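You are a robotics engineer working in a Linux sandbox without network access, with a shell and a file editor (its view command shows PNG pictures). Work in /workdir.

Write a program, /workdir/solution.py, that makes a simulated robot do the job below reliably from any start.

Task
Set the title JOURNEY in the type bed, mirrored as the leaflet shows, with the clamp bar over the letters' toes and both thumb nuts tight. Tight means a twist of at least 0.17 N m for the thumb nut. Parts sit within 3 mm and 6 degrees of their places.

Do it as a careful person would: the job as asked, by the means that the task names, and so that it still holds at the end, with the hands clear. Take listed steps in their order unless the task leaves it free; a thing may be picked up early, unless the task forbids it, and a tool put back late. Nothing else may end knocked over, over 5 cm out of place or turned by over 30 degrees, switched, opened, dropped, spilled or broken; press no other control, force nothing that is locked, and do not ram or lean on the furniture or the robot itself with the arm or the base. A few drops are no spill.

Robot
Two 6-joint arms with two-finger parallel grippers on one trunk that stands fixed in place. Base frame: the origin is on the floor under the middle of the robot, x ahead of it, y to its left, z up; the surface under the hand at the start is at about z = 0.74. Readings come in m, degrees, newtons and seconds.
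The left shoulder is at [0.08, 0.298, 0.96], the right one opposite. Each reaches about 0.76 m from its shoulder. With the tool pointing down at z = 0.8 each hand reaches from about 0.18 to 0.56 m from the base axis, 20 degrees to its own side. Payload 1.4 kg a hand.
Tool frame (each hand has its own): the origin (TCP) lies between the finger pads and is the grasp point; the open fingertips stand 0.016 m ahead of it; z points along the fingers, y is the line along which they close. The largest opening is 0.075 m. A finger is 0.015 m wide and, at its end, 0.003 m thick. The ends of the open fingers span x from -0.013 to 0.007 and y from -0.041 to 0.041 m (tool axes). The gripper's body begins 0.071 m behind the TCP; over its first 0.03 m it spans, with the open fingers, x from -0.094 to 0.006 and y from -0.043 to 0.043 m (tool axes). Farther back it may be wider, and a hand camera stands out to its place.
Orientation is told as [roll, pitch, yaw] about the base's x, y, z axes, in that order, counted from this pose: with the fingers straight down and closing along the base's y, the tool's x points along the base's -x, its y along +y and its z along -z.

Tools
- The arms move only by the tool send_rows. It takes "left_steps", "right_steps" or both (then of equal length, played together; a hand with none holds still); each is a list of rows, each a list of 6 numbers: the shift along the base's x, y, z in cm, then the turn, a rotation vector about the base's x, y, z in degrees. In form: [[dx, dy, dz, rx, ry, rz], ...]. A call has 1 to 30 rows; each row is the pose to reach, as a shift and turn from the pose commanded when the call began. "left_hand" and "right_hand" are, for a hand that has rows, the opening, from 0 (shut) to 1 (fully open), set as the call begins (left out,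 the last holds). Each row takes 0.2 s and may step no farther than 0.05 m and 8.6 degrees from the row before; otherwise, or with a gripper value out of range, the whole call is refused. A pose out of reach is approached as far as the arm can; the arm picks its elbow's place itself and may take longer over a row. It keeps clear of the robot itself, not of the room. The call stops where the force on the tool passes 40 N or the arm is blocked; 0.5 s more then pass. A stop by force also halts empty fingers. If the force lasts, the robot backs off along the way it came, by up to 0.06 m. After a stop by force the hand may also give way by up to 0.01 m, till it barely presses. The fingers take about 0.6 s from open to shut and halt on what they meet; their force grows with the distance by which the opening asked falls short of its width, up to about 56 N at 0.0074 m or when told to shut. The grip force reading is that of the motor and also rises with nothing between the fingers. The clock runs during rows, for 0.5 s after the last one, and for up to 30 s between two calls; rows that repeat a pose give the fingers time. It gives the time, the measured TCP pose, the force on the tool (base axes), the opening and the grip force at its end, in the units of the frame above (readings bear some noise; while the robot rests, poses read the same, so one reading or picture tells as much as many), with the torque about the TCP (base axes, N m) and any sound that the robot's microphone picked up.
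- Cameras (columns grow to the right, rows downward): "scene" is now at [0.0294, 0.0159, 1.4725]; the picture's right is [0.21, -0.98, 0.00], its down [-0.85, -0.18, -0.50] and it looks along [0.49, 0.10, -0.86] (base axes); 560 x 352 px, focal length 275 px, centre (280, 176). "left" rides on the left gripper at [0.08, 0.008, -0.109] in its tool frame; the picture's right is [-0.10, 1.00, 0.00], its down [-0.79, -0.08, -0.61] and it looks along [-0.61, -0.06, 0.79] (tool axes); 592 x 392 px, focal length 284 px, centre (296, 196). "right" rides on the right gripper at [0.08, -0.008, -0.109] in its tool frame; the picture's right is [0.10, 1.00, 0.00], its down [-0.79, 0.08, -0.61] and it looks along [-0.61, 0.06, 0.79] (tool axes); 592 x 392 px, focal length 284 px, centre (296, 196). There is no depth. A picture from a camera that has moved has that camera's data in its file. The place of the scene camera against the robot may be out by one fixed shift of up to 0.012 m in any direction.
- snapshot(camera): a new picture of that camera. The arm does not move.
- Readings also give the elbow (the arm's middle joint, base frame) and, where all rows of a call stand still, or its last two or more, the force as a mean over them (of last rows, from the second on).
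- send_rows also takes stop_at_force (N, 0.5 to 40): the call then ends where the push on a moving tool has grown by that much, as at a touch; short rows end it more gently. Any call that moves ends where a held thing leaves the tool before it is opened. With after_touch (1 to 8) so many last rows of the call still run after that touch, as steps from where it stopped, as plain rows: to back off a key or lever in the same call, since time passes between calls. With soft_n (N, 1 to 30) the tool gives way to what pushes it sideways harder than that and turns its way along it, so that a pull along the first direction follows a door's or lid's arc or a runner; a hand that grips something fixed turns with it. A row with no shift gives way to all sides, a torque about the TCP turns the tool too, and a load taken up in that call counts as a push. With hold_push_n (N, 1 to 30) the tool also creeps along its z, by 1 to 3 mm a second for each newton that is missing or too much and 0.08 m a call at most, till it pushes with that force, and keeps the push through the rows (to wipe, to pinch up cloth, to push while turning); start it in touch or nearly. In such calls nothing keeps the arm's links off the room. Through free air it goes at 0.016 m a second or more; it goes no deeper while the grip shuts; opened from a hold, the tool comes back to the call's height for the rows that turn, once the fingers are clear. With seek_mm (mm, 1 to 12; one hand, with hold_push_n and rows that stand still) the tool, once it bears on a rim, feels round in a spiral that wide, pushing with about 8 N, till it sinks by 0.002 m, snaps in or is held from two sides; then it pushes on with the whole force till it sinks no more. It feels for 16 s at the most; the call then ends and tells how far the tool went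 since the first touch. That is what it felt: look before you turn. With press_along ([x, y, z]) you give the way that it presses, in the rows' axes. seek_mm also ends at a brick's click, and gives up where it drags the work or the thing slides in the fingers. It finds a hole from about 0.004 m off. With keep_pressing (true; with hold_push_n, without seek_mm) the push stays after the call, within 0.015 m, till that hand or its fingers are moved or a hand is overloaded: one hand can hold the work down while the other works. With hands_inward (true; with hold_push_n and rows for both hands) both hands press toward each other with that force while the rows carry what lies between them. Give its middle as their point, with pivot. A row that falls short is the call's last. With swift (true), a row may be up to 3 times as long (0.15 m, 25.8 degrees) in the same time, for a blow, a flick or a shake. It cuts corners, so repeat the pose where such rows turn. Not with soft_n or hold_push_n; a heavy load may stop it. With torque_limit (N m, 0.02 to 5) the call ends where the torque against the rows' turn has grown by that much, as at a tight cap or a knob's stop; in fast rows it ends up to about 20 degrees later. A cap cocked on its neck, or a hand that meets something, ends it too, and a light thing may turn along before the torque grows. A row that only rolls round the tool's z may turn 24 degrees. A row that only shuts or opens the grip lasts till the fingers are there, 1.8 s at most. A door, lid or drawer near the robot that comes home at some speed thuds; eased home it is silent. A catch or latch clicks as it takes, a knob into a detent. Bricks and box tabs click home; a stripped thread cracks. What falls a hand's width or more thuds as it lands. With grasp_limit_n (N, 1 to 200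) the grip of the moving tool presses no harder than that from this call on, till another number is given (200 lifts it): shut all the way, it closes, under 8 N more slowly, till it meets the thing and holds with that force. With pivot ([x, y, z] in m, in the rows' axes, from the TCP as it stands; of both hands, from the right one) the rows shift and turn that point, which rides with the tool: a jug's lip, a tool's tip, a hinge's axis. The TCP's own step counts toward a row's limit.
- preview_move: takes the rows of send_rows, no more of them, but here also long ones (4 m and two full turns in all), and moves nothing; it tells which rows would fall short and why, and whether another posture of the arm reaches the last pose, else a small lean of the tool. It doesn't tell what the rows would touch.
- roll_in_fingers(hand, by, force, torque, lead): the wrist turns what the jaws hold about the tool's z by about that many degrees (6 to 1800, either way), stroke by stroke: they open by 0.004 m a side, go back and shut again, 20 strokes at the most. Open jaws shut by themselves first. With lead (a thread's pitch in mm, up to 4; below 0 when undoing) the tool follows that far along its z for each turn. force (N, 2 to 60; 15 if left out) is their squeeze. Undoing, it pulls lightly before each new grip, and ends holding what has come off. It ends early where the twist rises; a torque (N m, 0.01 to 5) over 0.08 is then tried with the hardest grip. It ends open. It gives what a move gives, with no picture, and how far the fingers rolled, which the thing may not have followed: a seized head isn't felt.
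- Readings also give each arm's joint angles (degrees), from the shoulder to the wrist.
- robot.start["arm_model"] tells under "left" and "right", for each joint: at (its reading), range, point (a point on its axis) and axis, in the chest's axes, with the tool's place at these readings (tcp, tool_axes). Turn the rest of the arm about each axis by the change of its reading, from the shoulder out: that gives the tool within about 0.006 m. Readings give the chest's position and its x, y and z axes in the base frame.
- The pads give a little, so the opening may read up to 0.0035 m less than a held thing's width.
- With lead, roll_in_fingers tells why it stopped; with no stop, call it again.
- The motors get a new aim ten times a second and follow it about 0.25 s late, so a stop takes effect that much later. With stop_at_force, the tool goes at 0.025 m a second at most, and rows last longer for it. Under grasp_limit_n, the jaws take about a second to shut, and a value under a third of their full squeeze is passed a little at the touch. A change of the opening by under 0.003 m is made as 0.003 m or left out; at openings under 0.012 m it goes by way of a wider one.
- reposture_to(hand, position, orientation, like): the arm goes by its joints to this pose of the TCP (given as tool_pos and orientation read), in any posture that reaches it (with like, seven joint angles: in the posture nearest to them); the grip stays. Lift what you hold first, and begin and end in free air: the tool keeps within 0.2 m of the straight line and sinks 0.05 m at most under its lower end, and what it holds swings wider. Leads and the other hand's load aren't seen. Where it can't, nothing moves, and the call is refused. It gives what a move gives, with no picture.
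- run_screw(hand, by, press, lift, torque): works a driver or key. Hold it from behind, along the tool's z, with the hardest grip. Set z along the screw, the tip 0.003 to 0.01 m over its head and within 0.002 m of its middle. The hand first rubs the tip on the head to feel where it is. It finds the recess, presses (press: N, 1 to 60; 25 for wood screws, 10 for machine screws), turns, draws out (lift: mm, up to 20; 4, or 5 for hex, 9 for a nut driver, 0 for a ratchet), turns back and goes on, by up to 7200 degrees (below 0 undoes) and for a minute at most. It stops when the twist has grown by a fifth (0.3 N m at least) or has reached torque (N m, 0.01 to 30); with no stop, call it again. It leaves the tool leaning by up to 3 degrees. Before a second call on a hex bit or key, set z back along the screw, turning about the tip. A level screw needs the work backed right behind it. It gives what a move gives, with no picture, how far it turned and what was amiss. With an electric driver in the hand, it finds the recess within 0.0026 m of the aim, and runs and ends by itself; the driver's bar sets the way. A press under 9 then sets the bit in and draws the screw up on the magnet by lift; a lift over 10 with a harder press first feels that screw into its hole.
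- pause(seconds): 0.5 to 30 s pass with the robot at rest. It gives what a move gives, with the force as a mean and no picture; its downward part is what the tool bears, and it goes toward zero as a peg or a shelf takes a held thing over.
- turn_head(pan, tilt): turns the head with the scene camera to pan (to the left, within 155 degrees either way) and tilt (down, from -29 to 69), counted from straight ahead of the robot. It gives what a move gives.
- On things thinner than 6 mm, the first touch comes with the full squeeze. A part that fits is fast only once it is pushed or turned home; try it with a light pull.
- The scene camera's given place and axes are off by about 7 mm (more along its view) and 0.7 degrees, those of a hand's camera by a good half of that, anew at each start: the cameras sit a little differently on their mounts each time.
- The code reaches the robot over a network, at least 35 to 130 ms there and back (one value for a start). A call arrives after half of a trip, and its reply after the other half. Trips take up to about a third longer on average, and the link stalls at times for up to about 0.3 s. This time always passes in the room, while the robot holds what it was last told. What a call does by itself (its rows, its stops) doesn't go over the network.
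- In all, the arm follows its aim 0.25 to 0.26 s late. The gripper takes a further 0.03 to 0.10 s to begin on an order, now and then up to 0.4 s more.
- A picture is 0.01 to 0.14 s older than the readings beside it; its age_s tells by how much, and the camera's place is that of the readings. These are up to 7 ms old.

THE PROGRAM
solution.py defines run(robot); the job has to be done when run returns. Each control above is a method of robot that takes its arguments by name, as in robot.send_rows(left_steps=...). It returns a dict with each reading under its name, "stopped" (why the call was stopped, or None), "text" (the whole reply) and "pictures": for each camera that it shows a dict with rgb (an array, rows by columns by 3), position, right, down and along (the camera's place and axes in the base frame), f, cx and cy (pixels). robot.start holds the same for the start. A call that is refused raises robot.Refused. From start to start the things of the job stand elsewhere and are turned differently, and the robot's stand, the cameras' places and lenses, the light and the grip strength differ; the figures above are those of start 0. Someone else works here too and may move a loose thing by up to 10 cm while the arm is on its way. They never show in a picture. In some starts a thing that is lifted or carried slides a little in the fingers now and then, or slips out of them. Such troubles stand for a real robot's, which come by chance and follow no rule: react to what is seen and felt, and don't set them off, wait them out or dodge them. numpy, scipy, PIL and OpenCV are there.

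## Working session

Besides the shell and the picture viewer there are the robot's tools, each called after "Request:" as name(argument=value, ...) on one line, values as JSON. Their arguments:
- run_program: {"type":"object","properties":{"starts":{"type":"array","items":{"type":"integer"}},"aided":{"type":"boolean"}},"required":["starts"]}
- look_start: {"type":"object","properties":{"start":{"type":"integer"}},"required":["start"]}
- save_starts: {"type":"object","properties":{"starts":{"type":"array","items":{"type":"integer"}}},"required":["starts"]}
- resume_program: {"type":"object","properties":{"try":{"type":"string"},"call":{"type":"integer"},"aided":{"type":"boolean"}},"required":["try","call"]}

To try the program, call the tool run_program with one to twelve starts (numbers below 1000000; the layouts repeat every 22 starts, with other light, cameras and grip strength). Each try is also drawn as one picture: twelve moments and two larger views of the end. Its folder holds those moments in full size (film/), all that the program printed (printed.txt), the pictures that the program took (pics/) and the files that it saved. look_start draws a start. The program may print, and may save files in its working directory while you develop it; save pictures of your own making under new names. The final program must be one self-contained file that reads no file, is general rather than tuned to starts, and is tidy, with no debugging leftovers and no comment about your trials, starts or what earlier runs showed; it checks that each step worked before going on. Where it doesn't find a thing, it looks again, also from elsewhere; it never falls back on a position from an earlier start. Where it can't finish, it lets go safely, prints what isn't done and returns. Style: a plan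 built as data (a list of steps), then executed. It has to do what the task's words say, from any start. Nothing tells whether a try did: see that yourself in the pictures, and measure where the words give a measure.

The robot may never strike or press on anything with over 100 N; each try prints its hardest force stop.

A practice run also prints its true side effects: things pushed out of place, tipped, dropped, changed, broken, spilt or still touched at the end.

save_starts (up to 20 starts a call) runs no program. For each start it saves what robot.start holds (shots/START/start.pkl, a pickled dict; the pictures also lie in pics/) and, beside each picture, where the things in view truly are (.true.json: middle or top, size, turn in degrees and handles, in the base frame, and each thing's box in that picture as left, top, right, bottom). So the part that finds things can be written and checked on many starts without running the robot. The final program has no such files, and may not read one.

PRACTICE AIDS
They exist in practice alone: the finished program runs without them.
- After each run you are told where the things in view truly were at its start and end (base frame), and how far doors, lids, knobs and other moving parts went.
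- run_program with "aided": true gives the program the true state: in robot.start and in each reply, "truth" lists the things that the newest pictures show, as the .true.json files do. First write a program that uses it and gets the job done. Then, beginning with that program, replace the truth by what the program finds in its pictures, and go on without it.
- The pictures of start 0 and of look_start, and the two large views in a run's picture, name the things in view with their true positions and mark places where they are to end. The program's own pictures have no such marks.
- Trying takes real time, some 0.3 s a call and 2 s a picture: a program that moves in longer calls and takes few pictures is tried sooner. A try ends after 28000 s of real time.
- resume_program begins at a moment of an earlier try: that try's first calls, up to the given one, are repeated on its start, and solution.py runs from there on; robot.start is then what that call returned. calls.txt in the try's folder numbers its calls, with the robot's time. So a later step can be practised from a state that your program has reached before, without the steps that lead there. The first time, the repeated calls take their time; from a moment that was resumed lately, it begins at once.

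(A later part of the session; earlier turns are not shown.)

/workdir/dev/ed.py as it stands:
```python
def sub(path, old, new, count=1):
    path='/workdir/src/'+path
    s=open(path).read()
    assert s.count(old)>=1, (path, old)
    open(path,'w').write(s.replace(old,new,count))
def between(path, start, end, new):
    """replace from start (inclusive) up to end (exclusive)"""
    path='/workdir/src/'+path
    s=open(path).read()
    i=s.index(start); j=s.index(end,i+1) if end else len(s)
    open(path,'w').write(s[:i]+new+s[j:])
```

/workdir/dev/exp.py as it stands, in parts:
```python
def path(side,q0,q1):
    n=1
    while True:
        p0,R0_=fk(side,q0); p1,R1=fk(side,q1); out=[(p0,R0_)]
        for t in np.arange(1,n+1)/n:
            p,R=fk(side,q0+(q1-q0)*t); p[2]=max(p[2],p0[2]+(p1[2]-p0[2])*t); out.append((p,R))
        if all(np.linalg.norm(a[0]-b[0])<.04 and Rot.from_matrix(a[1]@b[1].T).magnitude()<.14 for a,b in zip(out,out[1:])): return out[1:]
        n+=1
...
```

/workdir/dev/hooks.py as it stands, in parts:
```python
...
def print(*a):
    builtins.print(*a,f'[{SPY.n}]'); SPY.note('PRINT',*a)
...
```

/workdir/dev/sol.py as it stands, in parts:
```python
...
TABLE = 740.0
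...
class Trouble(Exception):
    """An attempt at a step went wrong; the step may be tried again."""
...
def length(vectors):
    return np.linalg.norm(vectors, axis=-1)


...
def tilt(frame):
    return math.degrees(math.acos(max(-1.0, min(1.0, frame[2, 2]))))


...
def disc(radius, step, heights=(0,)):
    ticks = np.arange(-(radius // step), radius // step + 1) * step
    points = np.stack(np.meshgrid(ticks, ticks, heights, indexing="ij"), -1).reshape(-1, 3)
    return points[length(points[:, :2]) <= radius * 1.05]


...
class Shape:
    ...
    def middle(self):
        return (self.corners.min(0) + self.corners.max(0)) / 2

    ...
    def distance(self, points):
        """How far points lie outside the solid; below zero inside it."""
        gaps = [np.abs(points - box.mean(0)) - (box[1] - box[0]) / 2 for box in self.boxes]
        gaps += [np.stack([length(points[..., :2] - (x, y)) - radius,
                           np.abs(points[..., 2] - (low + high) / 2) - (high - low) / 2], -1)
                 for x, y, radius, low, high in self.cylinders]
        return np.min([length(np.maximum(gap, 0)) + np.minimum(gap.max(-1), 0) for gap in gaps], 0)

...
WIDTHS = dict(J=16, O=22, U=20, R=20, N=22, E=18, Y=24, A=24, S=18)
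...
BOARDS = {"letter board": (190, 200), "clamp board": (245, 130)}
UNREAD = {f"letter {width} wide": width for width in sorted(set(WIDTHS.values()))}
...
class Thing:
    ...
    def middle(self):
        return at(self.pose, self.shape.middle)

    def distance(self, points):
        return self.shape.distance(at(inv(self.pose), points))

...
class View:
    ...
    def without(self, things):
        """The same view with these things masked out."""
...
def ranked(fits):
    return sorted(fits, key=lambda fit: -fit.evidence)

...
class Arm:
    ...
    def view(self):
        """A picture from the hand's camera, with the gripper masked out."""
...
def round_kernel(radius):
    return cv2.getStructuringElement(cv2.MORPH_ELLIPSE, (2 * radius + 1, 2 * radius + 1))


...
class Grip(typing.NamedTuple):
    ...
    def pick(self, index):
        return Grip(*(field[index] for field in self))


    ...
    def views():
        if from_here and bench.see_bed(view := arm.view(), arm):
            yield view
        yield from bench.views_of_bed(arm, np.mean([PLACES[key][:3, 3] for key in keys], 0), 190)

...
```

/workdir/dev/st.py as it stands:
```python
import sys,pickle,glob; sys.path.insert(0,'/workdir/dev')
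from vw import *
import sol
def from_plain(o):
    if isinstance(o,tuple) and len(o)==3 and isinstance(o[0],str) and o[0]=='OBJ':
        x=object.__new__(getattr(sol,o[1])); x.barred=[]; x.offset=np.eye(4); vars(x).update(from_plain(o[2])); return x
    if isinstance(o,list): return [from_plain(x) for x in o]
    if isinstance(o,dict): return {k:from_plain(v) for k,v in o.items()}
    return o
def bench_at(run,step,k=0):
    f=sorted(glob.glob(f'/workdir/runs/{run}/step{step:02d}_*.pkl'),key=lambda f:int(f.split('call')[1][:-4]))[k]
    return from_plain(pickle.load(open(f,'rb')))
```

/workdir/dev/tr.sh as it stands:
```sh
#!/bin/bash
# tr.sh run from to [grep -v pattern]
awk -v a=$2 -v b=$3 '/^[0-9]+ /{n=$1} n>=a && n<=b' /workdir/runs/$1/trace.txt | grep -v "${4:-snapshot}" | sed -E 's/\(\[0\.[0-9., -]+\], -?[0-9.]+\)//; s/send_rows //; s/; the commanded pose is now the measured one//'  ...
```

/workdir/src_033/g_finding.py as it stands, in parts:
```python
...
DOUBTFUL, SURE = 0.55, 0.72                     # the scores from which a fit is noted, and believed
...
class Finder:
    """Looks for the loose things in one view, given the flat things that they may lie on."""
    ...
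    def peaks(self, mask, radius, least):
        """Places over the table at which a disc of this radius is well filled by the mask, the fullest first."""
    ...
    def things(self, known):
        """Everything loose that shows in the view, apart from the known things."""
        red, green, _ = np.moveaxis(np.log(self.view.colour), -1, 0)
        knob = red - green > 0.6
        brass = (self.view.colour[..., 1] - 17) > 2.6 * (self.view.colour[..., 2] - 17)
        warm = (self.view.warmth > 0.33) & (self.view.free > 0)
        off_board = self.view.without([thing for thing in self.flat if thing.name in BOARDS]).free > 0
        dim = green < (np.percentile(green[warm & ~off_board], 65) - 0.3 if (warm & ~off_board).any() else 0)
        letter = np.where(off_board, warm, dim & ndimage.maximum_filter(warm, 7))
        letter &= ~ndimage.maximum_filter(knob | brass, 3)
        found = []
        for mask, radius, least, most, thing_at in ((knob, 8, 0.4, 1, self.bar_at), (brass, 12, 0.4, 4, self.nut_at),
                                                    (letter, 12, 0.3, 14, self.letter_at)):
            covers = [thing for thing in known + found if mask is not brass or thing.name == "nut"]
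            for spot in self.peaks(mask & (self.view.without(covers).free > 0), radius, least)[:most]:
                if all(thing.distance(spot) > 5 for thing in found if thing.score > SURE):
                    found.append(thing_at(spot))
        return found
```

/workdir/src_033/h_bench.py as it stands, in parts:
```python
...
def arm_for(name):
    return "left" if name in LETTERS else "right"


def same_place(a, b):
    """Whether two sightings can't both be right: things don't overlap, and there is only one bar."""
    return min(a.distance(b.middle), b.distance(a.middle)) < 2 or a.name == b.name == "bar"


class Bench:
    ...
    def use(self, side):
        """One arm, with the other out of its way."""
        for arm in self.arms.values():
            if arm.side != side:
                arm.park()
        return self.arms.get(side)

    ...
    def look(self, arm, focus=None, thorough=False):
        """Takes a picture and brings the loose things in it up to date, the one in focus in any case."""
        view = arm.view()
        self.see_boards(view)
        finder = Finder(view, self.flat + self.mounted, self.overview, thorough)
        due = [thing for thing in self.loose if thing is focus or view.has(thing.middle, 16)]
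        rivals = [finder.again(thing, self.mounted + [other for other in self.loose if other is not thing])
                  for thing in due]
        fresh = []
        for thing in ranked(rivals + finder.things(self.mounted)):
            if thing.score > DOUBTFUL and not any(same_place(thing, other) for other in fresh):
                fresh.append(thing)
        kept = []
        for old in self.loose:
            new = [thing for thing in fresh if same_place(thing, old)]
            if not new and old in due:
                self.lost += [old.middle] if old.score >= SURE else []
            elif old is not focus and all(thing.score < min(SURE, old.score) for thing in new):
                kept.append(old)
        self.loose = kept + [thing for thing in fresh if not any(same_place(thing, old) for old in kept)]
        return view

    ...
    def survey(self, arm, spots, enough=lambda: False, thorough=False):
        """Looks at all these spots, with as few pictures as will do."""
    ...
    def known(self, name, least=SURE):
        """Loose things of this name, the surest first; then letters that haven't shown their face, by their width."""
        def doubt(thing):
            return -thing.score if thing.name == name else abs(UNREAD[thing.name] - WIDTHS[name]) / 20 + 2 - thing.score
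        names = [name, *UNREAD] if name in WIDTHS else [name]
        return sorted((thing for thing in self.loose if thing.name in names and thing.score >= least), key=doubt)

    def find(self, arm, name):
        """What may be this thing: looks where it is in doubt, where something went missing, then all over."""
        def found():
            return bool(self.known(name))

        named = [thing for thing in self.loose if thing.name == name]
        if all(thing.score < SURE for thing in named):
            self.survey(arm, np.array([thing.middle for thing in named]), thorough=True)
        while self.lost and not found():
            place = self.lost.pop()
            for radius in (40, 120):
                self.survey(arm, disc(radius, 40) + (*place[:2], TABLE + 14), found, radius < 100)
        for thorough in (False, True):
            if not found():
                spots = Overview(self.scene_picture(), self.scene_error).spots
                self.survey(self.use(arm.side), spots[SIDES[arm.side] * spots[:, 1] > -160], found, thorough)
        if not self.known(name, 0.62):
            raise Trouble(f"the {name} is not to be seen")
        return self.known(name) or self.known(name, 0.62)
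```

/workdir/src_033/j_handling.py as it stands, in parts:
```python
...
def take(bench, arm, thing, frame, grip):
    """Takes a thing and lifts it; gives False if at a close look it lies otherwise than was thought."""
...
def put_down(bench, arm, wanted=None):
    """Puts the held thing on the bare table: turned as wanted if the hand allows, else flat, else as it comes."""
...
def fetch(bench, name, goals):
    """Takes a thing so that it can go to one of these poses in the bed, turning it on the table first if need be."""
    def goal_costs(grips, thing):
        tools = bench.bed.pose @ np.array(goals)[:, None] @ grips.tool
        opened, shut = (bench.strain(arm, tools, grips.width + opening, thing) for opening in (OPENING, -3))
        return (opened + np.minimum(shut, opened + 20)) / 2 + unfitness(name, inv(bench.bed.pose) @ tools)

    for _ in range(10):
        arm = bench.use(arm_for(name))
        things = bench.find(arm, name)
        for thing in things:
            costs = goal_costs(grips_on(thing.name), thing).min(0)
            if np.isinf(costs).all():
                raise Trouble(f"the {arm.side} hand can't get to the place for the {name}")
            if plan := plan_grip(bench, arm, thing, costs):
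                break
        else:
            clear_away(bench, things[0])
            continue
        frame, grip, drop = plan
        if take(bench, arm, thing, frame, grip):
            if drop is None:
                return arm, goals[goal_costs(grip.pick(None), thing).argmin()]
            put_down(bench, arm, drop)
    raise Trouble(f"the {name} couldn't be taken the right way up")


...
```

```bash
cd /workdir; cat > /tmp/e5.py <<'EOF'
import sys; sys.path.insert(0,'/workdir/dev')
from ed import *
G,H,J='g_finding.py h_bench.py j_handling.py'.split()
between(G,'        found = []\n        for mask, radius',None,'''        searches = [(knob, 8, 0.4, 1, self.bar_at), (brass, 12, 0.4, 4, self.nut_at),
                    (letter, 12, 0.3, 14, self.letter_at)]
        if self.thorough:
            outlines = (ndimage.gaussian_gradient_magnitude(green, 1) > 0.03) & ndimage.minimum_filter(warm, 7)
            blocks = cv2.morphologyEx((outlines | letter).astype(np.uint8), cv2.MORPH_CLOSE, round_kernel(16)) > 0
            searches.append((blocks & warm, 12, 0.35, 4, self.letter_at))
        found = []
        for mask, radius, least, most, thing_at in searches:
            covers = [thing for thing in known + found if mask is not brass or thing.name == "nut"]
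            for spot in self.peaks(mask & (self.view.without(covers).free > 0), radius, least)[:most]:
                if all(thing.distance(spot) > 5 for thing in found if thing.score > SURE):
                    found.append(thing_at(spot))
        return found

''')
sub(G,'''            covers = [thing for thing in known + found if mask is not brass or thing.name == "nut"]''','''            covers = [thing for thing in known + found if thing.name == "nut" or mask is not brass
                      and (thing in known or thing.score > 0.62)]''')
sub(H,'''        fresh = []
        for thing in ranked(rivals + finder.things(self.mounted)):
''','''        others, fresh = finder.things(self.mounted), []
        for thing, rival in itertools.product(others, rivals):
            if thing.name in UNREAD and rival.name in WIDTHS and rival.score >= SURE and same_place(thing, rival):
                thing.evidence *= 0.75
        for thing in ranked(rivals + others):
''')
between(H,'        while self.lost and not found():','        for thorough in (False, True):','''        while self.lost and not any(thing.name == name for thing in self.known(name)):
            place = (*self.lost.pop()[:2], TABLE + 14)
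            self.survey(arm, disc(40, 40) + place, thorough=True)
            self.survey(arm, disc(120, 40) + place, found)
''')
sub(J,"    for _ in range(10):\n        arm = bench.use(arm_for(name))","    for attempt in range(10):\n        arm = bench.use(arm_for(name))")
between(J,'        if take(bench, arm, thing, frame, grip):\n            if drop is None','    raise Trouble(f"the {name} couldn','''        if not take(bench, arm, thing, frame, grip):
            arm.barred += [frame @ grip.tool] * (attempt > 4)
        elif drop is None:
            return arm, goals[goal_costs(grip.pick(None), thing).argmin()]
        else:
            put_down(bench, arm, drop)
''')
EOF
python3 /tmp/e5.py; ./build.sh; cat > /tmp/t15.py <<'EOF'
import sys; sys.path.insert(0,'/workdir/dev')
from st import *
b=bench_at('033_start86',1); p=np.array([413,287,759.])
for d,v in views('033_start86',['look']):
    if d['n'] not in (181,187,189,195,197,202,213,478,654,658,718): continue
    flat=[t for t in d['things'] if t.name in BOARDS or t.name=='bed']
    t0=time.time(); T=Finder(v,flat,b.overview,True).things([])
    print(d['n'],round(time.time()-t0,1),[(t.name[-7:],round(float(t.score),2),t.middle.round().astype(int).tolist(),round(tilt(t.pose))) for t in T if length(t.middle-p)<25],'others',[(t.name[-7:],round(float(t.score),2)) for t in T if length(t.middle-p)>=25])
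EOF
OMP_NUM_THREADS=1 python3 /tmp/t15.py
```

```text
181 4.0 [('24 wide', 0.44, [408, 284, 762], 115), ('24 wide', 0.73, [410, 289, 761], 90)] others [('R', 0.73), ('18 wide', 0.73), ('U', 0.88), ('S', 0.8), ('16 wide', 0.4), ('16 wide', 0.47), ('22 wide', 0.39)]
187 4.4 [] others [('R', 0.76), ('S', 0.85), ('20 wide', 0.29), ('22 wide', 0.49), ('20 wide', 0.37), ('22 wide', 0.47), ('22 wide', 0.4), ('20 wide', 0.29), ('20 wide', 0.36)]
189 3.9 [('18 wide', 0.39, [406, 270, 760], 96), ('24 wide', 0.8, [411, 292, 766], 103)] others [('22 wide', 0.68), ('18 wide', 0.71), ('S', 0.69), ('A', 0.79), ('22 wide', 0.36), ('20 wide', 0.44)]
195 4.3 [('24 wide', 0.38, [407, 268, 760], 90), ('24 wide', 0.72, [411, 291, 762], 90)] others [('Y', 0.71), ('S', 0.82), ('R', 0.82), ('18 wide', 0.76), ('20 wide', 0.34), ('16 wide', 0.36), ('24 wide', 0.37)]
197 3.4 [('16 wide', 0.35, [399, 271, 765], 85), ('22 wide', 0.61, [411, 291, 761], 90)] others [('R', 0.7), ('18 wide', 0.63), ('N', 0.98), ('A', 0.81), ('24 wide', 0.46), ('16 wide', 0.41)]
202 3.6 [('22 wide', 0.56, [418, 283, 765], 94), ('24 wide', 0.63, [402, 289, 756], 122), ('24 wide', 0.52, [418, 287, 770], 94)] others [('18 wide', 0.78), ('S', 0.86), ('24 wide', 0.6), ('R', 0.89), ('24 wide', 0.6), ('24 wide', 0.47), ('S', 0.87)]
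213 3.8 [('18 wide', 0.4, [405, 268, 752], 81), ('24 wide', 0.68, [403, 291, 762], 92)] others [('16 wide', 0.74), ('N', 0.99), ('22 wide', 0.24), ('S', 0.82), ('22 wide', 0.45), ('22 wide', 0.36), ('20 wide', 0.34)]
478 4.3 [('20 wide', 0.43, [409, 282, 761], 77), ('24 wide', 0.71, [412, 288, 760], 90)] others [('24 wide', 0.7), ('16 wide', 0.73), ('R', 0.76), ('22 wide', 0.53), ('S', 0.78), ('24 wide', 0.49), ('16 wide', 0.24)]
654 3.9 [('22 wide', 0.54, [407, 282, 761], 167), ('24 wide', 0.62, [411, 286, 760], 90)] others [('U', 0.93), ('R', 0.89), ('24 wide', 0.87), ('A', 0.81), ('16 wide', 0.36), ('20 wide', 0.3), ('22 wide', 0.58), ('16 wide', 0.47)]
658 2.1 [('22 wide', 0.58, [408, 292, 761], 88), ('22 wide', 0.7, [413, 288, 762], 90)] others [('20 wide', 0.34), ('S', 0.87), ('24 wide', 0.4), ('S', 0.87)]
718 2.4 [('18 wide', 0.33, [432, 273, 761], 156), ('22 wide', 0.53, [408, 290, 762], 90), ('22 wide', 0.69, [413, 288, 762], 90)] others [('S', 0.85), ('16 wide', 0.43), ('S', 0.85)]
```

```bash
cd /workdir; W=190 dev/tr.sh 033_start84 478 535 "snapshot\|reach miss" | head -75
```

```text
   # bed True 0.87 [396.8, -84.5, 740.3] 84.09 0.25  
   # part J [-1.1, 2.0, -1.0, 1.5, 0.5, 0.2] 0.87
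   # part O [0.5, -0.7, -0.1, 0.8, 1.2, 1.7] 0.81
   # part U [-1.1, 0.5, -0.8, 0.5, 0.9, 1.1] 0.85
   # part R [-0.9, 1.5, 0.3, -0.3, 0.6, 0.1] 0.9
   # part Y [-0.9, -0.5, 0.2, -0.9, 0.4, 0.2] 0.8
   # part E [-0.7, -2.1, 0.6, -1.7, 0.2, -0.0] 0.82
   # part N [-1.6, 0.2, 0.6, -0.1, -0.2, -2.0] 0.87
   # part bar [0.0, -0.2, 0.1, -0.9, -0.5, 0.8] 0.94
   # STEP 14 put on the first nut
   # plan nut [457.3, -523.1, 753.0] w 25.0 tilt 14 grip [-12.8, 0.0, 14.3] [1.0, 0.0, -0.2] drop [278.4, -162.4, 748.2]
479 21r[5.59, -44.47, -1.17, 13.75, 0.62, -86.81] right_hand=0.48 [0.4578, -0.521, 0.824] [3.3, -2.0, -0.7] 0.0363 
480 2r[0.0, -0.0, -1.24, -0.0, -0.0, 0.0] [0.4582, -0.5208, 0.8115] [3.0, -2.4, -0.5] 0.0363 
   # look nut:0.85@[457, -523, 751]/90
482 6r[0.16, 0.44, -2.66, 0.09, 0.17, 0.77] [0.4576, -0.5177, 0.7852] [-1.1, -0.1, 0.2] 0.0363 
483 2r[0.15, 0.09, -0.02, -0.0, 0.05, 0.24] [0.4587, -0.516, 0.7843] [-0.3, 0.4, 0.7] 0.0363 
484 5r[0.44, 0.34, -2.09, -0.04, 0.1, -0.05] [0.463, -0.5129, 0.7648] [-0.7, 1.0, -0.3] 0.0363 
485 2r[0.01, 0.02, -0.1, -0.04, 0.14, -0.16] [0.4636, -0.5118, 0.7635] [-0.1, 0.5, 0.4] 0.0363 
486 3r[0.0, 0.0, 0.0, 0.0, 0.0, 0.0] grasp_limit_n=25 right_hand=0.0 [0.4637, -0.5123, 0.7617] [-1.6, 0.0, 0.0] 0.0236 
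487 5r[-0.0, -0.1, 3.74, -0.04, 0.05, -0.12] [0.4619, -0.512, 0.7912] [0.1, -1.3, -0.8] 0.0236 
   # load nut 0.92 change [0.0, -0.4, 0.0, -0.2, -0.0, -1.4] gap 23.6 z 780.0 [0.457, -0.517, 0.781]
489 3r[-0.18, 0.03, 2.39, 0.44, 0.63, -0.06] [0.461, -0.5113, 0.8165] [0.2, -0.3, -0.3] 0.0236 
490 26r[-17.6, 33.76, -0.19, -32.13, -3.73, 40.71] [0.4671, -0.3809, 0.8462] [2.4, -0.7, 0.1] 0.0 stopped in row 8 (right hand): the held thing left the tool
   # PRINT Trying to put on the first nut: the right arm was held up (stopped in row 8 (right hand): the held thing left the tool).
491 pause seconds=0.5 [0.4669, -0.3808, 0.8453] [0.7, -0.2, -0.6] 0.0 
492 1r[0.03, 0.02, -0.02, 0.09, -0.21, -0.1] [0.2203, 0.5302, 0.9498] [-0.1, -0.3, 0.7] 0.0363 
493 pause seconds=0.5 [0.4669, -0.3808, 0.8454] [-1.0, 0.4, 0.2] 0.0 
494 1r[-0.02, 0.01, -0.08, -0.03, 0.1, 0.01] [0.467, -0.3807, 0.8453] [-0.1, -0.6, 0.5] 0.0 
495 3r[0.0, 0.0, 0.0, 0.0, 0.0, 0.0] right_hand=0.147 [0.467, -0.3808, 0.8453] [-0.3, -0.2, -0.3] 0.0109 
496 4r[-0.17, -0.37, 4.48, 0.07, -0.11, -0.01] [0.4653, -0.3831, 0.8865] [0.3, 0.3, 0.3] 0.0109 
   # STEP 3 have the bed in order
497 15r[-6.62, 30.84, -5.72, -3.36, -1.21, 74.71] [0.3993, -0.0749, 0.8359] [0.1, -0.3, 0.6] 0.0109 
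   # bed True 0.87 [397.1, -84.6, 739.9] 84.18 0.21  
   # part J [-1.3, 2.0, -0.6, 1.4, 0.6, 0.1] 0.89
   # part O [-0.2, -0.4, -0.1, 0.8, 1.1, 1.4] 0.83
   # part U [-0.4, -0.1, -0.3, 0.4, 1.1, 1.4] 0.84
   # part R [-0.4, 2.6, 0.5, -0.2, 0.6, -0.1] 0.9
   # part Y [-1.1, -1.4, -0.0, -1.4, 0.1, -0.7] 0.86
   # part E [-0.5, -1.8, 0.6, -1.7, 0.3, 0.2] 0.9
   # part N [-1.2, 0.0, 0.5, -0.1, -0.2, -1.9] 0.88
   # part bar [-0.1, -0.2, 0.1, -0.9, -0.5, 0.6] 0.92
   # STEP 11 check the row
499 5r[0.03, -0.0, -0.04, 0.0, 0.0, -0.0] [0.3996, -0.0751, 0.8348] [-0.8, -0.4, 0.7] 0.0109 
   # bed True 0.87 [397.3, -84.9, 739.8] 84.18 0.21  
   # part J [-1.2, 2.2, -0.4, 1.4, 0.7, 0.5] 0.87
   # part O [-0.2, -1.6, 0.5, 0.9, 1.1, 1.2] 0.86
   # part U [-0.0, -0.6, 0.3, 0.5, 1.2, 1.6] 0.86
   # part R [-0.6, 2.4, 0.5, -0.2, 0.5, -0.2] 0.9
   # part Y [-1.1, -0.7, 0.3, -1.2, 0.1, -0.4] 0.82
   # part E [-0.8, -0.9, 0.5, -1.6, 0.4, 0.5] 0.86
   # part N [-0.8, -0.3, 0.2, 0.0, 0.1, -1.1] 0.9
   # part bar [-0.0, -0.2, 0.1, -0.9, -0.5, 0.6] 0.93
   # STEP 13 check the row under the bar
501 5r[0.02, -0.03, -0.01, 0.0, 0.0, -0.0] [0.3996, -0.0752, 0.8348] [-0.5, 0.6, 0.4] 0.0109 
   # bed True 0.87 [397.4, -85.0, 739.7] 84.18 0.18  
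   # part J [-1.1, 2.0, -0.5, 1.5, 0.7, 0.5] 0.88
   # part O [0.1, -0.8, 0.1, 0.9, 1.2, 1.5] 0.85
   # part U [-1.6, 0.5, -0.1, 0.7, 0.8, 0.7] 0.84
   # part R [-1.0, 2.0, 0.6, -0.1, 0.4, -0.3] 0.9
   # part Y [-1.2, -0.9, 0.2, -1.1, 0.2, -0.3] 0.81
   # part E [-0.4, -0.5, 0.3, -1.5, 0.5, 0.8] 0.85
   # part N [-1.3, -0.2, 0.1, 0.0, -0.0, -1.5] 0.89
   # part bar [-0.0, -0.2, 0.1, -0.8, -0.5, 0.8] 0.93
   # STEP 14 put on the first nut
   # plan nut [384.4, -278.5, 749.0] w 25.0 tilt 10 grip [3.9, -0.0, 22.5] [-0.2, 0.0, -1.0] drop None
503 13r[-2.62, -19.96, -2.02, 2.27, -9.62, 0.13] right_hand=0.48 [0.3744, -0.2756, 0.8121] [1.3, -0.1, -0.6] 0.036 
504 2r[0.0, 0.0, -0.81, 0.0, -0.0, 0.0] [0.3753, -0.2754, 0.8071] [-0.4, 0.7, 0.7] 0.036 
   # look nut:0.82@[386, -278, 749]/0
506 6r[0.44, -0.02, -2.55, -0.06, 0.32, 0.27] [0.3783, -0.2764, 0.7805] [-0.5, 0.4, -0.6] 0.036 
507 2r[0.09, 0.05, 0.08, 0.03, -0.12, -0.09] [0.379, -0.2761, 0.7804] [-0.2, -0.1, 0.5] 0.036 
508 5r[0.46, 0.05, -2.05, 0.05, -0.08, -0.23] [0.3824, -0.2761, 0.7601] [1.4, 0.1, 0.1] 0.036 
509 2r[0.08, 0.04, -0.01, 0.03, -0.19, -0.09] [0.3845, -0.2752, 0.7599] [0.4, -0.2, -0.1] 0.036 
510 3r[0.0, 0.0, 0.0, 0.0, 0.0, 0.0] grasp_limit_n=25 right_hand=0.0 [0.3846, -0.2755, 0.7599] [-0.9, 0.4, 0.5] 0.0239 
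511 5r[0.04, -0.06, 3.71, 0.02, -0.24, 0.07] [0.3816, -0.276, 0.7922] [-0.6, 0.2, -0.3] 0.0239 
   # load nut 0.95 change [0.1, -5.6, -0.2, 0.3, 0.0, 0.6] gap 23.9 z 780.6 [0.385, -0.275, 0.782]
```

```bash
cd /workdir; W=190 dev/tr.sh 033_start84 513 534 "snapshot\|# part"; W=190 dev/tr.sh 033_start84 535 620 "snapshot\|# part" | grep "# plan\|# dab\|STEP\|caught"
```

```text
513 18r[3.74, 28.07, 2.48, -2.52, 5.63, 9.0] [0.421, 0.0035, 0.8232] [0.8, 0.8, 0.4] 0.0239 
514 2r[0.0, 0.0, -0.44, -0.0, 0.0, -0.0] [0.4217, 0.0044, 0.8179] [-0.4, 0.5, -0.5] 0.0239 
   # reach miss [0.1, 0.1, 0.1, -0.2, -0.9, 1.4] lag [-0.1, -0.1, -0.1, 0.3, 0.8, -1.4]
   # load nut 0.93 change [0.0, -0.2, -0.1, -0.1, 0.0, 0.1] gap 23.9 z 804.0 [0.419, 0.012, 0.802]
   # bed True 0.63 [399.1, -80.7, 741.1] 84.15 0.02  ('load in bed', [0.0, -0.1, 105.2, 96.1, -13.1, 53.9])
516 2r[0.17, 0.5, 0.01, -0.11, -0.12, -0.18] [0.4242, 0.0101, 0.8168] [2.6, 1.6, -0.5] 0.0236 
   # reach miss [0.1, 0.1, 0.2, 0.9, 0.7, -1.2] lag [-0.2, -0.2, -0.3, -0.6, 0.1, -0.2]
   # load nut 0.92 change [0.0, -0.1, -0.1, 1.2, -0.0, -0.2] gap 23.6 z 803.0 [0.419, 0.017, 0.799]
   # bed True 0.81 [397.9, -81.7, 739.5] 84.4 0.07  ('load in bed', [-0.1, 0.0, 105.0, 102.9, -15.4, 54.5])
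518 3r[-0.11, -0.14, -1.05, -0.08, 0.1, -0.01] [0.4222, 0.008, 0.807] [-1.6, -0.9, -0.6] 0.0236 
   # reach miss [0.1, 0.0, -0.1, -0.9, -0.7, 0.7] lag [-0.3, -0.2, -0.2, 0.3, 0.8, -0.9]
   # load nut 0.9 change [0.0, -0.2, -0.0, -0.2, 0.0, 0.2] gap 23.6 z 793.0 [0.418, 0.015, 0.791]
   # bed True 0.48 [399.4, -81.0, 741.1] 84.11 0.05  ('load in bed', [-0.2, 0.1, 105.2, 99.8, -11.8, 42.9])
520 2r[0.18, 0.09, 0.08, -0.08, 0.13, -0.16] [0.4251, 0.0101, 0.8077] [2.6, 1.6, 0.4] 0.0236 
   # reach miss [-0.2, -0.2, -0.2, 0.3, 0.9, -0.4] lag [-0.0, -0.0, 0.1, -0.8, -0.4, -0.8]
   # load nut 0.88 change [-0.0, 0.1, 0.0, 0.1, 0.0, -0.1] gap 23.6 z 793.8 [0.42, 0.016, 0.79]
   # bed True 0.79 [399.5, -80.5, 741.0] 84.17 0.04  ('load in bed', [0.0, 0.3, 104.7, 101.6, -14.5, 43.7])
522 2r[-0.01, -0.02, -0.26, 0.13, 0.12, 0.17] [0.4234, 0.0088, 0.8038] [0.4, 0.7, 0.1] 0.0236 
523 2r[0.11, 0.07, 0.01, 0.39, -0.13, 0.16] [0.4244, 0.0093, 0.8017] [0.1, 0.2, -1.4] 0.0236 
524 2r[0.04, 0.03, 0.16, 0.14, 0.05, -0.11] [0.4251, 0.0097, 0.8033] [-2.2, -1.4, -0.7] 0.0236 
   # reach miss [-0.0, 0.1, 0.1, 0.2, -0.1, -0.7] lag [0.5, -0.2, -0.0, 0.5, 0.8, 2.7]
525 8r[-0.0, 0.0, -1.87, 0.0, 0.0, 0.0] [0.4257, 0.0093, 0.7961] [-1.1, -1.3, 2.1] 0.0226 
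   # held [-0.3, -0.7, -74.9, 101.0, -15.3, 32.4] lag [0.1, 0.4, -0.1, -0.1, 1.2, -8.8]
526 1r[0.01, -0.12, 0.98, -0.15, -0.45, 0.11] [0.4257, 0.0096, 0.7964] [-2.4, -2.9, -1.3] 0.0226 
527 3r[-1.09, 0.11, 0.0, 0.0, 0.0, 0.0] [0.4224, 0.009, 0.7955] [-0.5, -2.6, -2.0] 0.0226 
   # held [-0.9, -2.1, -75.1, 100.7, -12.4, 32.3] lag [-0.5, 1.3, 0.2, -7.6, 1.4, 1.6]
528 5r[2.19, -0.22, -0.0, 0.0, 0.0, 0.0] [0.408, -0.0065, 0.7773] [1.2, 2.2, -2.2] 0.0226 
   # PRINT Trying to put on the first nut: the right arm was held up (it fell short).
529 pause seconds=0.5 [0.4335, 0.0097, 0.7892] [3.2, 3.8, -0.2] 0.0226 
530 1r[-0.02, -0.03, -0.01, -0.08, 0.06, 0.1] [0.2202, 0.5299, 0.9497] [0.9, 0.8, -0.3] 0.0363 
531 pause seconds=0.5 [0.4393, 0.0143, 0.7963] [3.0, 3.8, 2.5] 0.0226 
532 1r[0.27, 0.61, -0.08, 1.16, -0.82, 0.01] [0.4357, 0.0126, 0.7908] [1.6, 1.4, 0.1] 0.0226 
533 3r[-2.16, -1.56, 0.31, -4.04, 5.26, -0.01] [0.4237, -0.0017, 0.804] [-4.0, -3.1, -0.1] 0.0226 
534 22r[-13.25, -17.28, 2.19, 3.38, -3.39, -0.65] [0.2772, -0.1785, 0.8156] [0.3, 0.2, -1.5] 0.0226 
   # STEP 3 have the bed in order
   # STEP 11 check the row
   # STEP 13 check the row under the bar
   # STEP 14 put on the first nut
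   # plan nut [284.0, -168.0, 749.0] w 25.0 tilt 10 grip [1.9, 0.0, 22.8] [-0.2, 0.0, -1.0] drop None
   # dab [100.8, -12.2, 36.5]
   # dab [100.2, -13.7, 36.5]
   # dab [103.2, -15.9, 36.6]
   # dab [99.7, -12.5, 36.3]
   # dab [103.6, -14.5, 36.4]
   # dab [99.7, -15.7, 31.5]
   # caught True
   # STEP 15 tighten the first nut
```

```bash
cd /workdir; ls; wc -l src/*.py; cat build.sh; cat dev/hooks.py
```

```text
build.sh
dev
pics
runs
shots
solution.py
src
src_025
src_028
src_029
src_033
start0
summ.py
   158 src/a_geometry.py
   325 src/b_shapes.py
   166 src/c_vision.py
   248 src/d_arm.py
    43 src/e_calibration.py
    66 src/f_overview.py
   187 src/g_finding.py
   242 src/h_bench.py
    77 src/i_grips.py
   210 src/j_handling.py
   356 src/k_steps.py
  2078 total
#!/bin/bash
# build.sh [debug tail]
cd /workdir; cat src/*.py > dev/sol.py; cp dev/sol.py solution.py; for f in "$@"; do cat $f >> solution.py; done

import sys,pickle,time,traceback,os,builtins
np.set_printoptions(suppress=True,linewidth=200)
RESUME=None; STEPS=None
class Spy:
    def __init__(s,robot,n=0): s._r=robot; s.start=robot.start; s.Refused=robot.Refused; s.n=n; s.f=open('trace.txt','w'); s.truth=None
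    def note(s,*a): builtins.print('   #',*a,file=s.f,flush=True)
    def __getattr__(s,name):
        fn=getattr(s._r,name)
        def call(**kw):
            short=' '.join(f'{len(v)}r{np.round(v[-1],2).tolist()}' if k.endswith('steps') else f'{k}={round(v,3) if isinstance(v,float) else v}' for k,v in kw.items())
            try: r=fn(**kw)
            except Exception as e:
                builtins.print('EXC',name,short,e,file=s.f,flush=True); raise
            s.n+=1
            if name=='snapshot': s.truth=r.get('truth')
            side=kw.get('hand') or ('left' if 'left_steps' in kw else 'right')
            head=' | '.join(l for l in r.get('text','').split('\n') if l and not l.startswith(('left_','right_','time_s','chest','head pan','left joints','right joints')))[:420] if name!='snapshot' else ''
            builtins.print(s.n,name,short,*[r.get(side+k) for k in ('_tool_pos','_contact_force','_finger_gap') if side+k in r and name!='snapshot'],head,file=s.f,flush=True)
            return r
        return call
def print(*a):
    builtins.print(*a,f'[{SPY.n}]'); SPY.note('PRINT',*a)
def r1(x): return np.round(x,1).tolist()
def overlay(view,things,tag):
    s=2; im=cv2.resize((255*(np.asarray(view.picture['rgb'])/255.)**.8).astype(np.uint8),None,fx=s,fy=s,interpolation=cv2.INTER_CUBIC)
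    for t in things:
        P,_=view.behind([o for o in things if o is not t]).edges_of(t.shape,t.pose)
        for u in view.pixels(P): cv2.circle(im,tuple(np.clip(np.round((u+.5)*s-.5),-9,2000).astype(int).tolist()),0,(0,255,0),-1)
        u=np.clip(view.pixels(t.middle),-999,999)
        if t.score: cv2.putText(im,t.name.replace('letter ','').replace(' wide','')+' %.2f'%t.score,(int(u[0]*s)-20,int(u[1]*s-20*s)),0,0.5,(255,0,255),1)
    pickle.dump(dict(n=SPY.n,tag=tag,pic={**view.picture,'rgb':cv2.imencode('.png',np.asarray(view.picture['rgb']))[1]},cam=view.camera,free=np.packbits(view.free),things=[(t.name,t.pose,t.score) for t in things],truth=SPY.truth),open('views.pkl','ab'))
    cv2.putText(im,f'{SPY.n} {tag}',(5,25),0,.8,(255,255,0),2); cv2.imwrite(f'dbg_{SPY.n:04d}.jpg',im[...,::-1])
def true_near(p,kind=''):
    T=[t for t in SPY.truth or [] if kind in t['name']]
    if not T: return None
    return min(T,key=lambda t:length(np.array(t['centre'])*1000-p))
def wrap(owner,name,after):
    f=getattr(owner,name) if not isinstance(owner,dict) else owner[name]
    def g(*a,**k):
        r=f(*a,**k); after(r,*a,**k); return r
    if isinstance(owner,dict): owner[name]=g
    else: setattr(owner,name,g)
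_search=View.search
def search(self,*a,**k):
    r=_search(self,*a,**k); View.last=r[0]; return r
View.search=search
def scene(b,arm): return b.flat+b.mounted+b.loose+([Thing(arm.load.name,arm.tool@arm.load.pose)] if arm.load else [])
def a_look(view,b,arm,focus=None,thorough=False):
    overlay(view,scene(b,arm),'look'); SPY.note('look',' '.join(f"{t.name.replace('letter ','').replace(' wide','')}:{t.score:.2f}@{t.middle.round().astype(int).tolist()}/{tilt(t.pose):.0f}" for t in b.loose if view.has(t.middle,5) or (focus and same_place(t,focus))))
wrap(Bench,'look',a_look)
def a_bed(ok,b,view,arm,*a):
    overlay(view,scene(b,arm),'bed'); t=true_near(b.bed.middle,'bed')
    SPY.note('bed',ok,round(View.last.score,2),r1(b.bed.pose[:3,3]),round(heading(b.bed.pose),2),round(tilt(b.bed.pose),2),(t['centre'],t['yaw']) if t else '',
      ('load in bed',r1(apart(inv(b.bed.pose)@arm.tool@arm.load.pose,move()))) if arm.load else '')
wrap(Bench,'see_bed',a_bed)
_see_load=Bench.see_load
def see_load(b,view,arm):
    old=arm.load.pose
    try: _see_load(b,view,arm)
    finally:
        overlay(view,scene(b,arm),'load'); m=at(arm.tool@arm.load.pose,arm.load.shape.middle); t=true_near(m)
        c=move(*arm.load.shape.middle)
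        SPY.note('load',arm.load.name,round(View.last.score,2),'change',r1(apart(arm.load.pose@c,old@c)),'gap',round(arm.gap,1),'z',round(m[2],1),t['centre'] if t else '')
Bench.see_load=see_load
wrap(globals(),'plan_grip',lambda r,b,arm,t,c: SPY.note('plan',t.name,'NONE') if r is None else SPY.note('plan',t.name,r1(t.middle),'w',r[1].width,'tilt',round(180-tilt(r[0]@r[1].tool)),'grip',r1(r[1].tool[:3,3]),r1(r[1].tool[:3,2]),'drop',None if r[2] is None else r1(r[2][:3,3])))
wrap(globals(),'see_part',lambda r,b,view,key: (overlay(view,b.flat+[Thing(b.parts[key].name,b.bed.pose@r[0],r[1])],'part'),SPY.note('part',key,r1(apart(r[0]@move(z=FACE*(key in WIDTHS)),PLACES[key]@move(z=FACE*(key in WIDTHS)))),round(r[1],2))))
wrap(Arm,'reach',lambda r,arm,goal,*a,**k: SPY.note('reach miss',r1(apart(arm.tool,goal)),'lag',r1(apart(arm.aim,arm.read))))
wrap(globals(),'work',lambda r,b,arm,*a: SPY.note('held',r1(apart(held_at(b,arm),rz(180*round(heading(held_at(b,arm))/180)))),'lag',r1(apart(arm.aim,arm.read))))
def save(b,i):
    keep=b.robot; b.robot=None
    for a in b.arms.values(): a.robot=None; a.reply={k:v for k,v in a.reply.items() if k!='pictures'}
    pickle.dump(to_plain(b),open(f'step{i:02d}_call{SPY.n}.pkl','wb'))
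    b.robot=keep
    for a in b.arms.values(): a.robot=keep
def to_plain(o):
    if isinstance(o,(Bench,Arm,Thing,Overview)): return ('OBJ',type(o).__name__,{k:to_plain(v) for k,v in vars(o).items() if k!='view'})
    if isinstance(o,list): return [to_plain(x) for x in o]
    if isinstance(o,dict): return {k:to_plain(v) for k,v in o.items()}
    return o
def from_plain(o):
    if isinstance(o,tuple) and len(o)==3 and isinstance(o[0],str) and o[0]=='OBJ':
        x=object.__new__(globals()[o[1]]); vars(x).update(dict(barred=[]) if o[1]=="Arm" else {}); vars(x).update(from_plain(o[2])); return x
    if isinstance(o,list): return [from_plain(x) for x in o]
    if isinstance(o,dict): return {k:from_plain(v) for k,v in o.items()}
    return o
wrap(globals(),'caught',lambda r,*a: SPY.note('caught',r))
_run=run; _Bench=Bench
wrap(Arm,'twist',lambda r,arm,a: SPY.note('twist',round(r,2),'lag',r1(apart(arm.aim,arm.read)[:3]),'gap',round(arm.gap,1)))
RECHECK=False
class Traced:
    def __init__(s,orig,fn): s.orig,s.fn=orig,fn
    def __call__(s,*a): return s.fn(*a)
    def __eq__(s,o): return o is s.orig or o is s
    def __hash__(s): return id(s)
def run(robot):
    global SPY,PLAN,Bench
    first=0
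    if RESUME:
        first,n=int(os.path.basename(RESUME)[4:6]),int(RESUME.split('call')[1][:-4]); SPY=Spy(robot,n)
        b=from_plain(pickle.load(open(RESUME,'rb'))); b.robot=SPY
        for a in b.arms.values(): a.robot=SPY
    else: SPY=Spy(robot); b=Bench(SPY)
    def traced(i,step):
        def action(bench,*a):
            global Bench,BENCH
            BENCH=b; Bench=_Bench; save(b,i); SPY.note('STEP',i,step.aim); step.action(bench,*a)
        return step._replace(action=Traced(step.action,action))
    PLAN=[traced(i,s) for i,s in enumerate(PLAN) if (i>=first or s.action is check_bed and i==3 and RECHECK) and (STEPS is None or i in STEPS)]
    Bench=lambda r:b
    t0=time.time()
    try: _run(SPY)
    except Exception: print(traceback.format_exc()[-900:])
    Bench=_Bench; save(b,99)
    builtins.print('end; wall',round(time.time()-t0),'cpu',round(time.process_time()))
wrap(Arm,'dab',lambda r,arm,*a: SPY.note('dab',r1(held_at(BENCH,arm)[:3,3])))
wrap(globals(),'reconcile',lambda r,arms,s,rough: SPY.note('calib',round(View.last.score,2),'q',r1(inverse(s[-1].arm.side,s[-1].read)),'aim',r1(inverse(s[-1].arm.side,s[-1].arm.aim)),'misfit',r1(r[1]),'zero',r1(s[-1].arm.zero),r1(s[-1].arm.offset[:3,3]),'torque',s[-1].arm.reply[s[-1].arm.side+'_torque']))
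```

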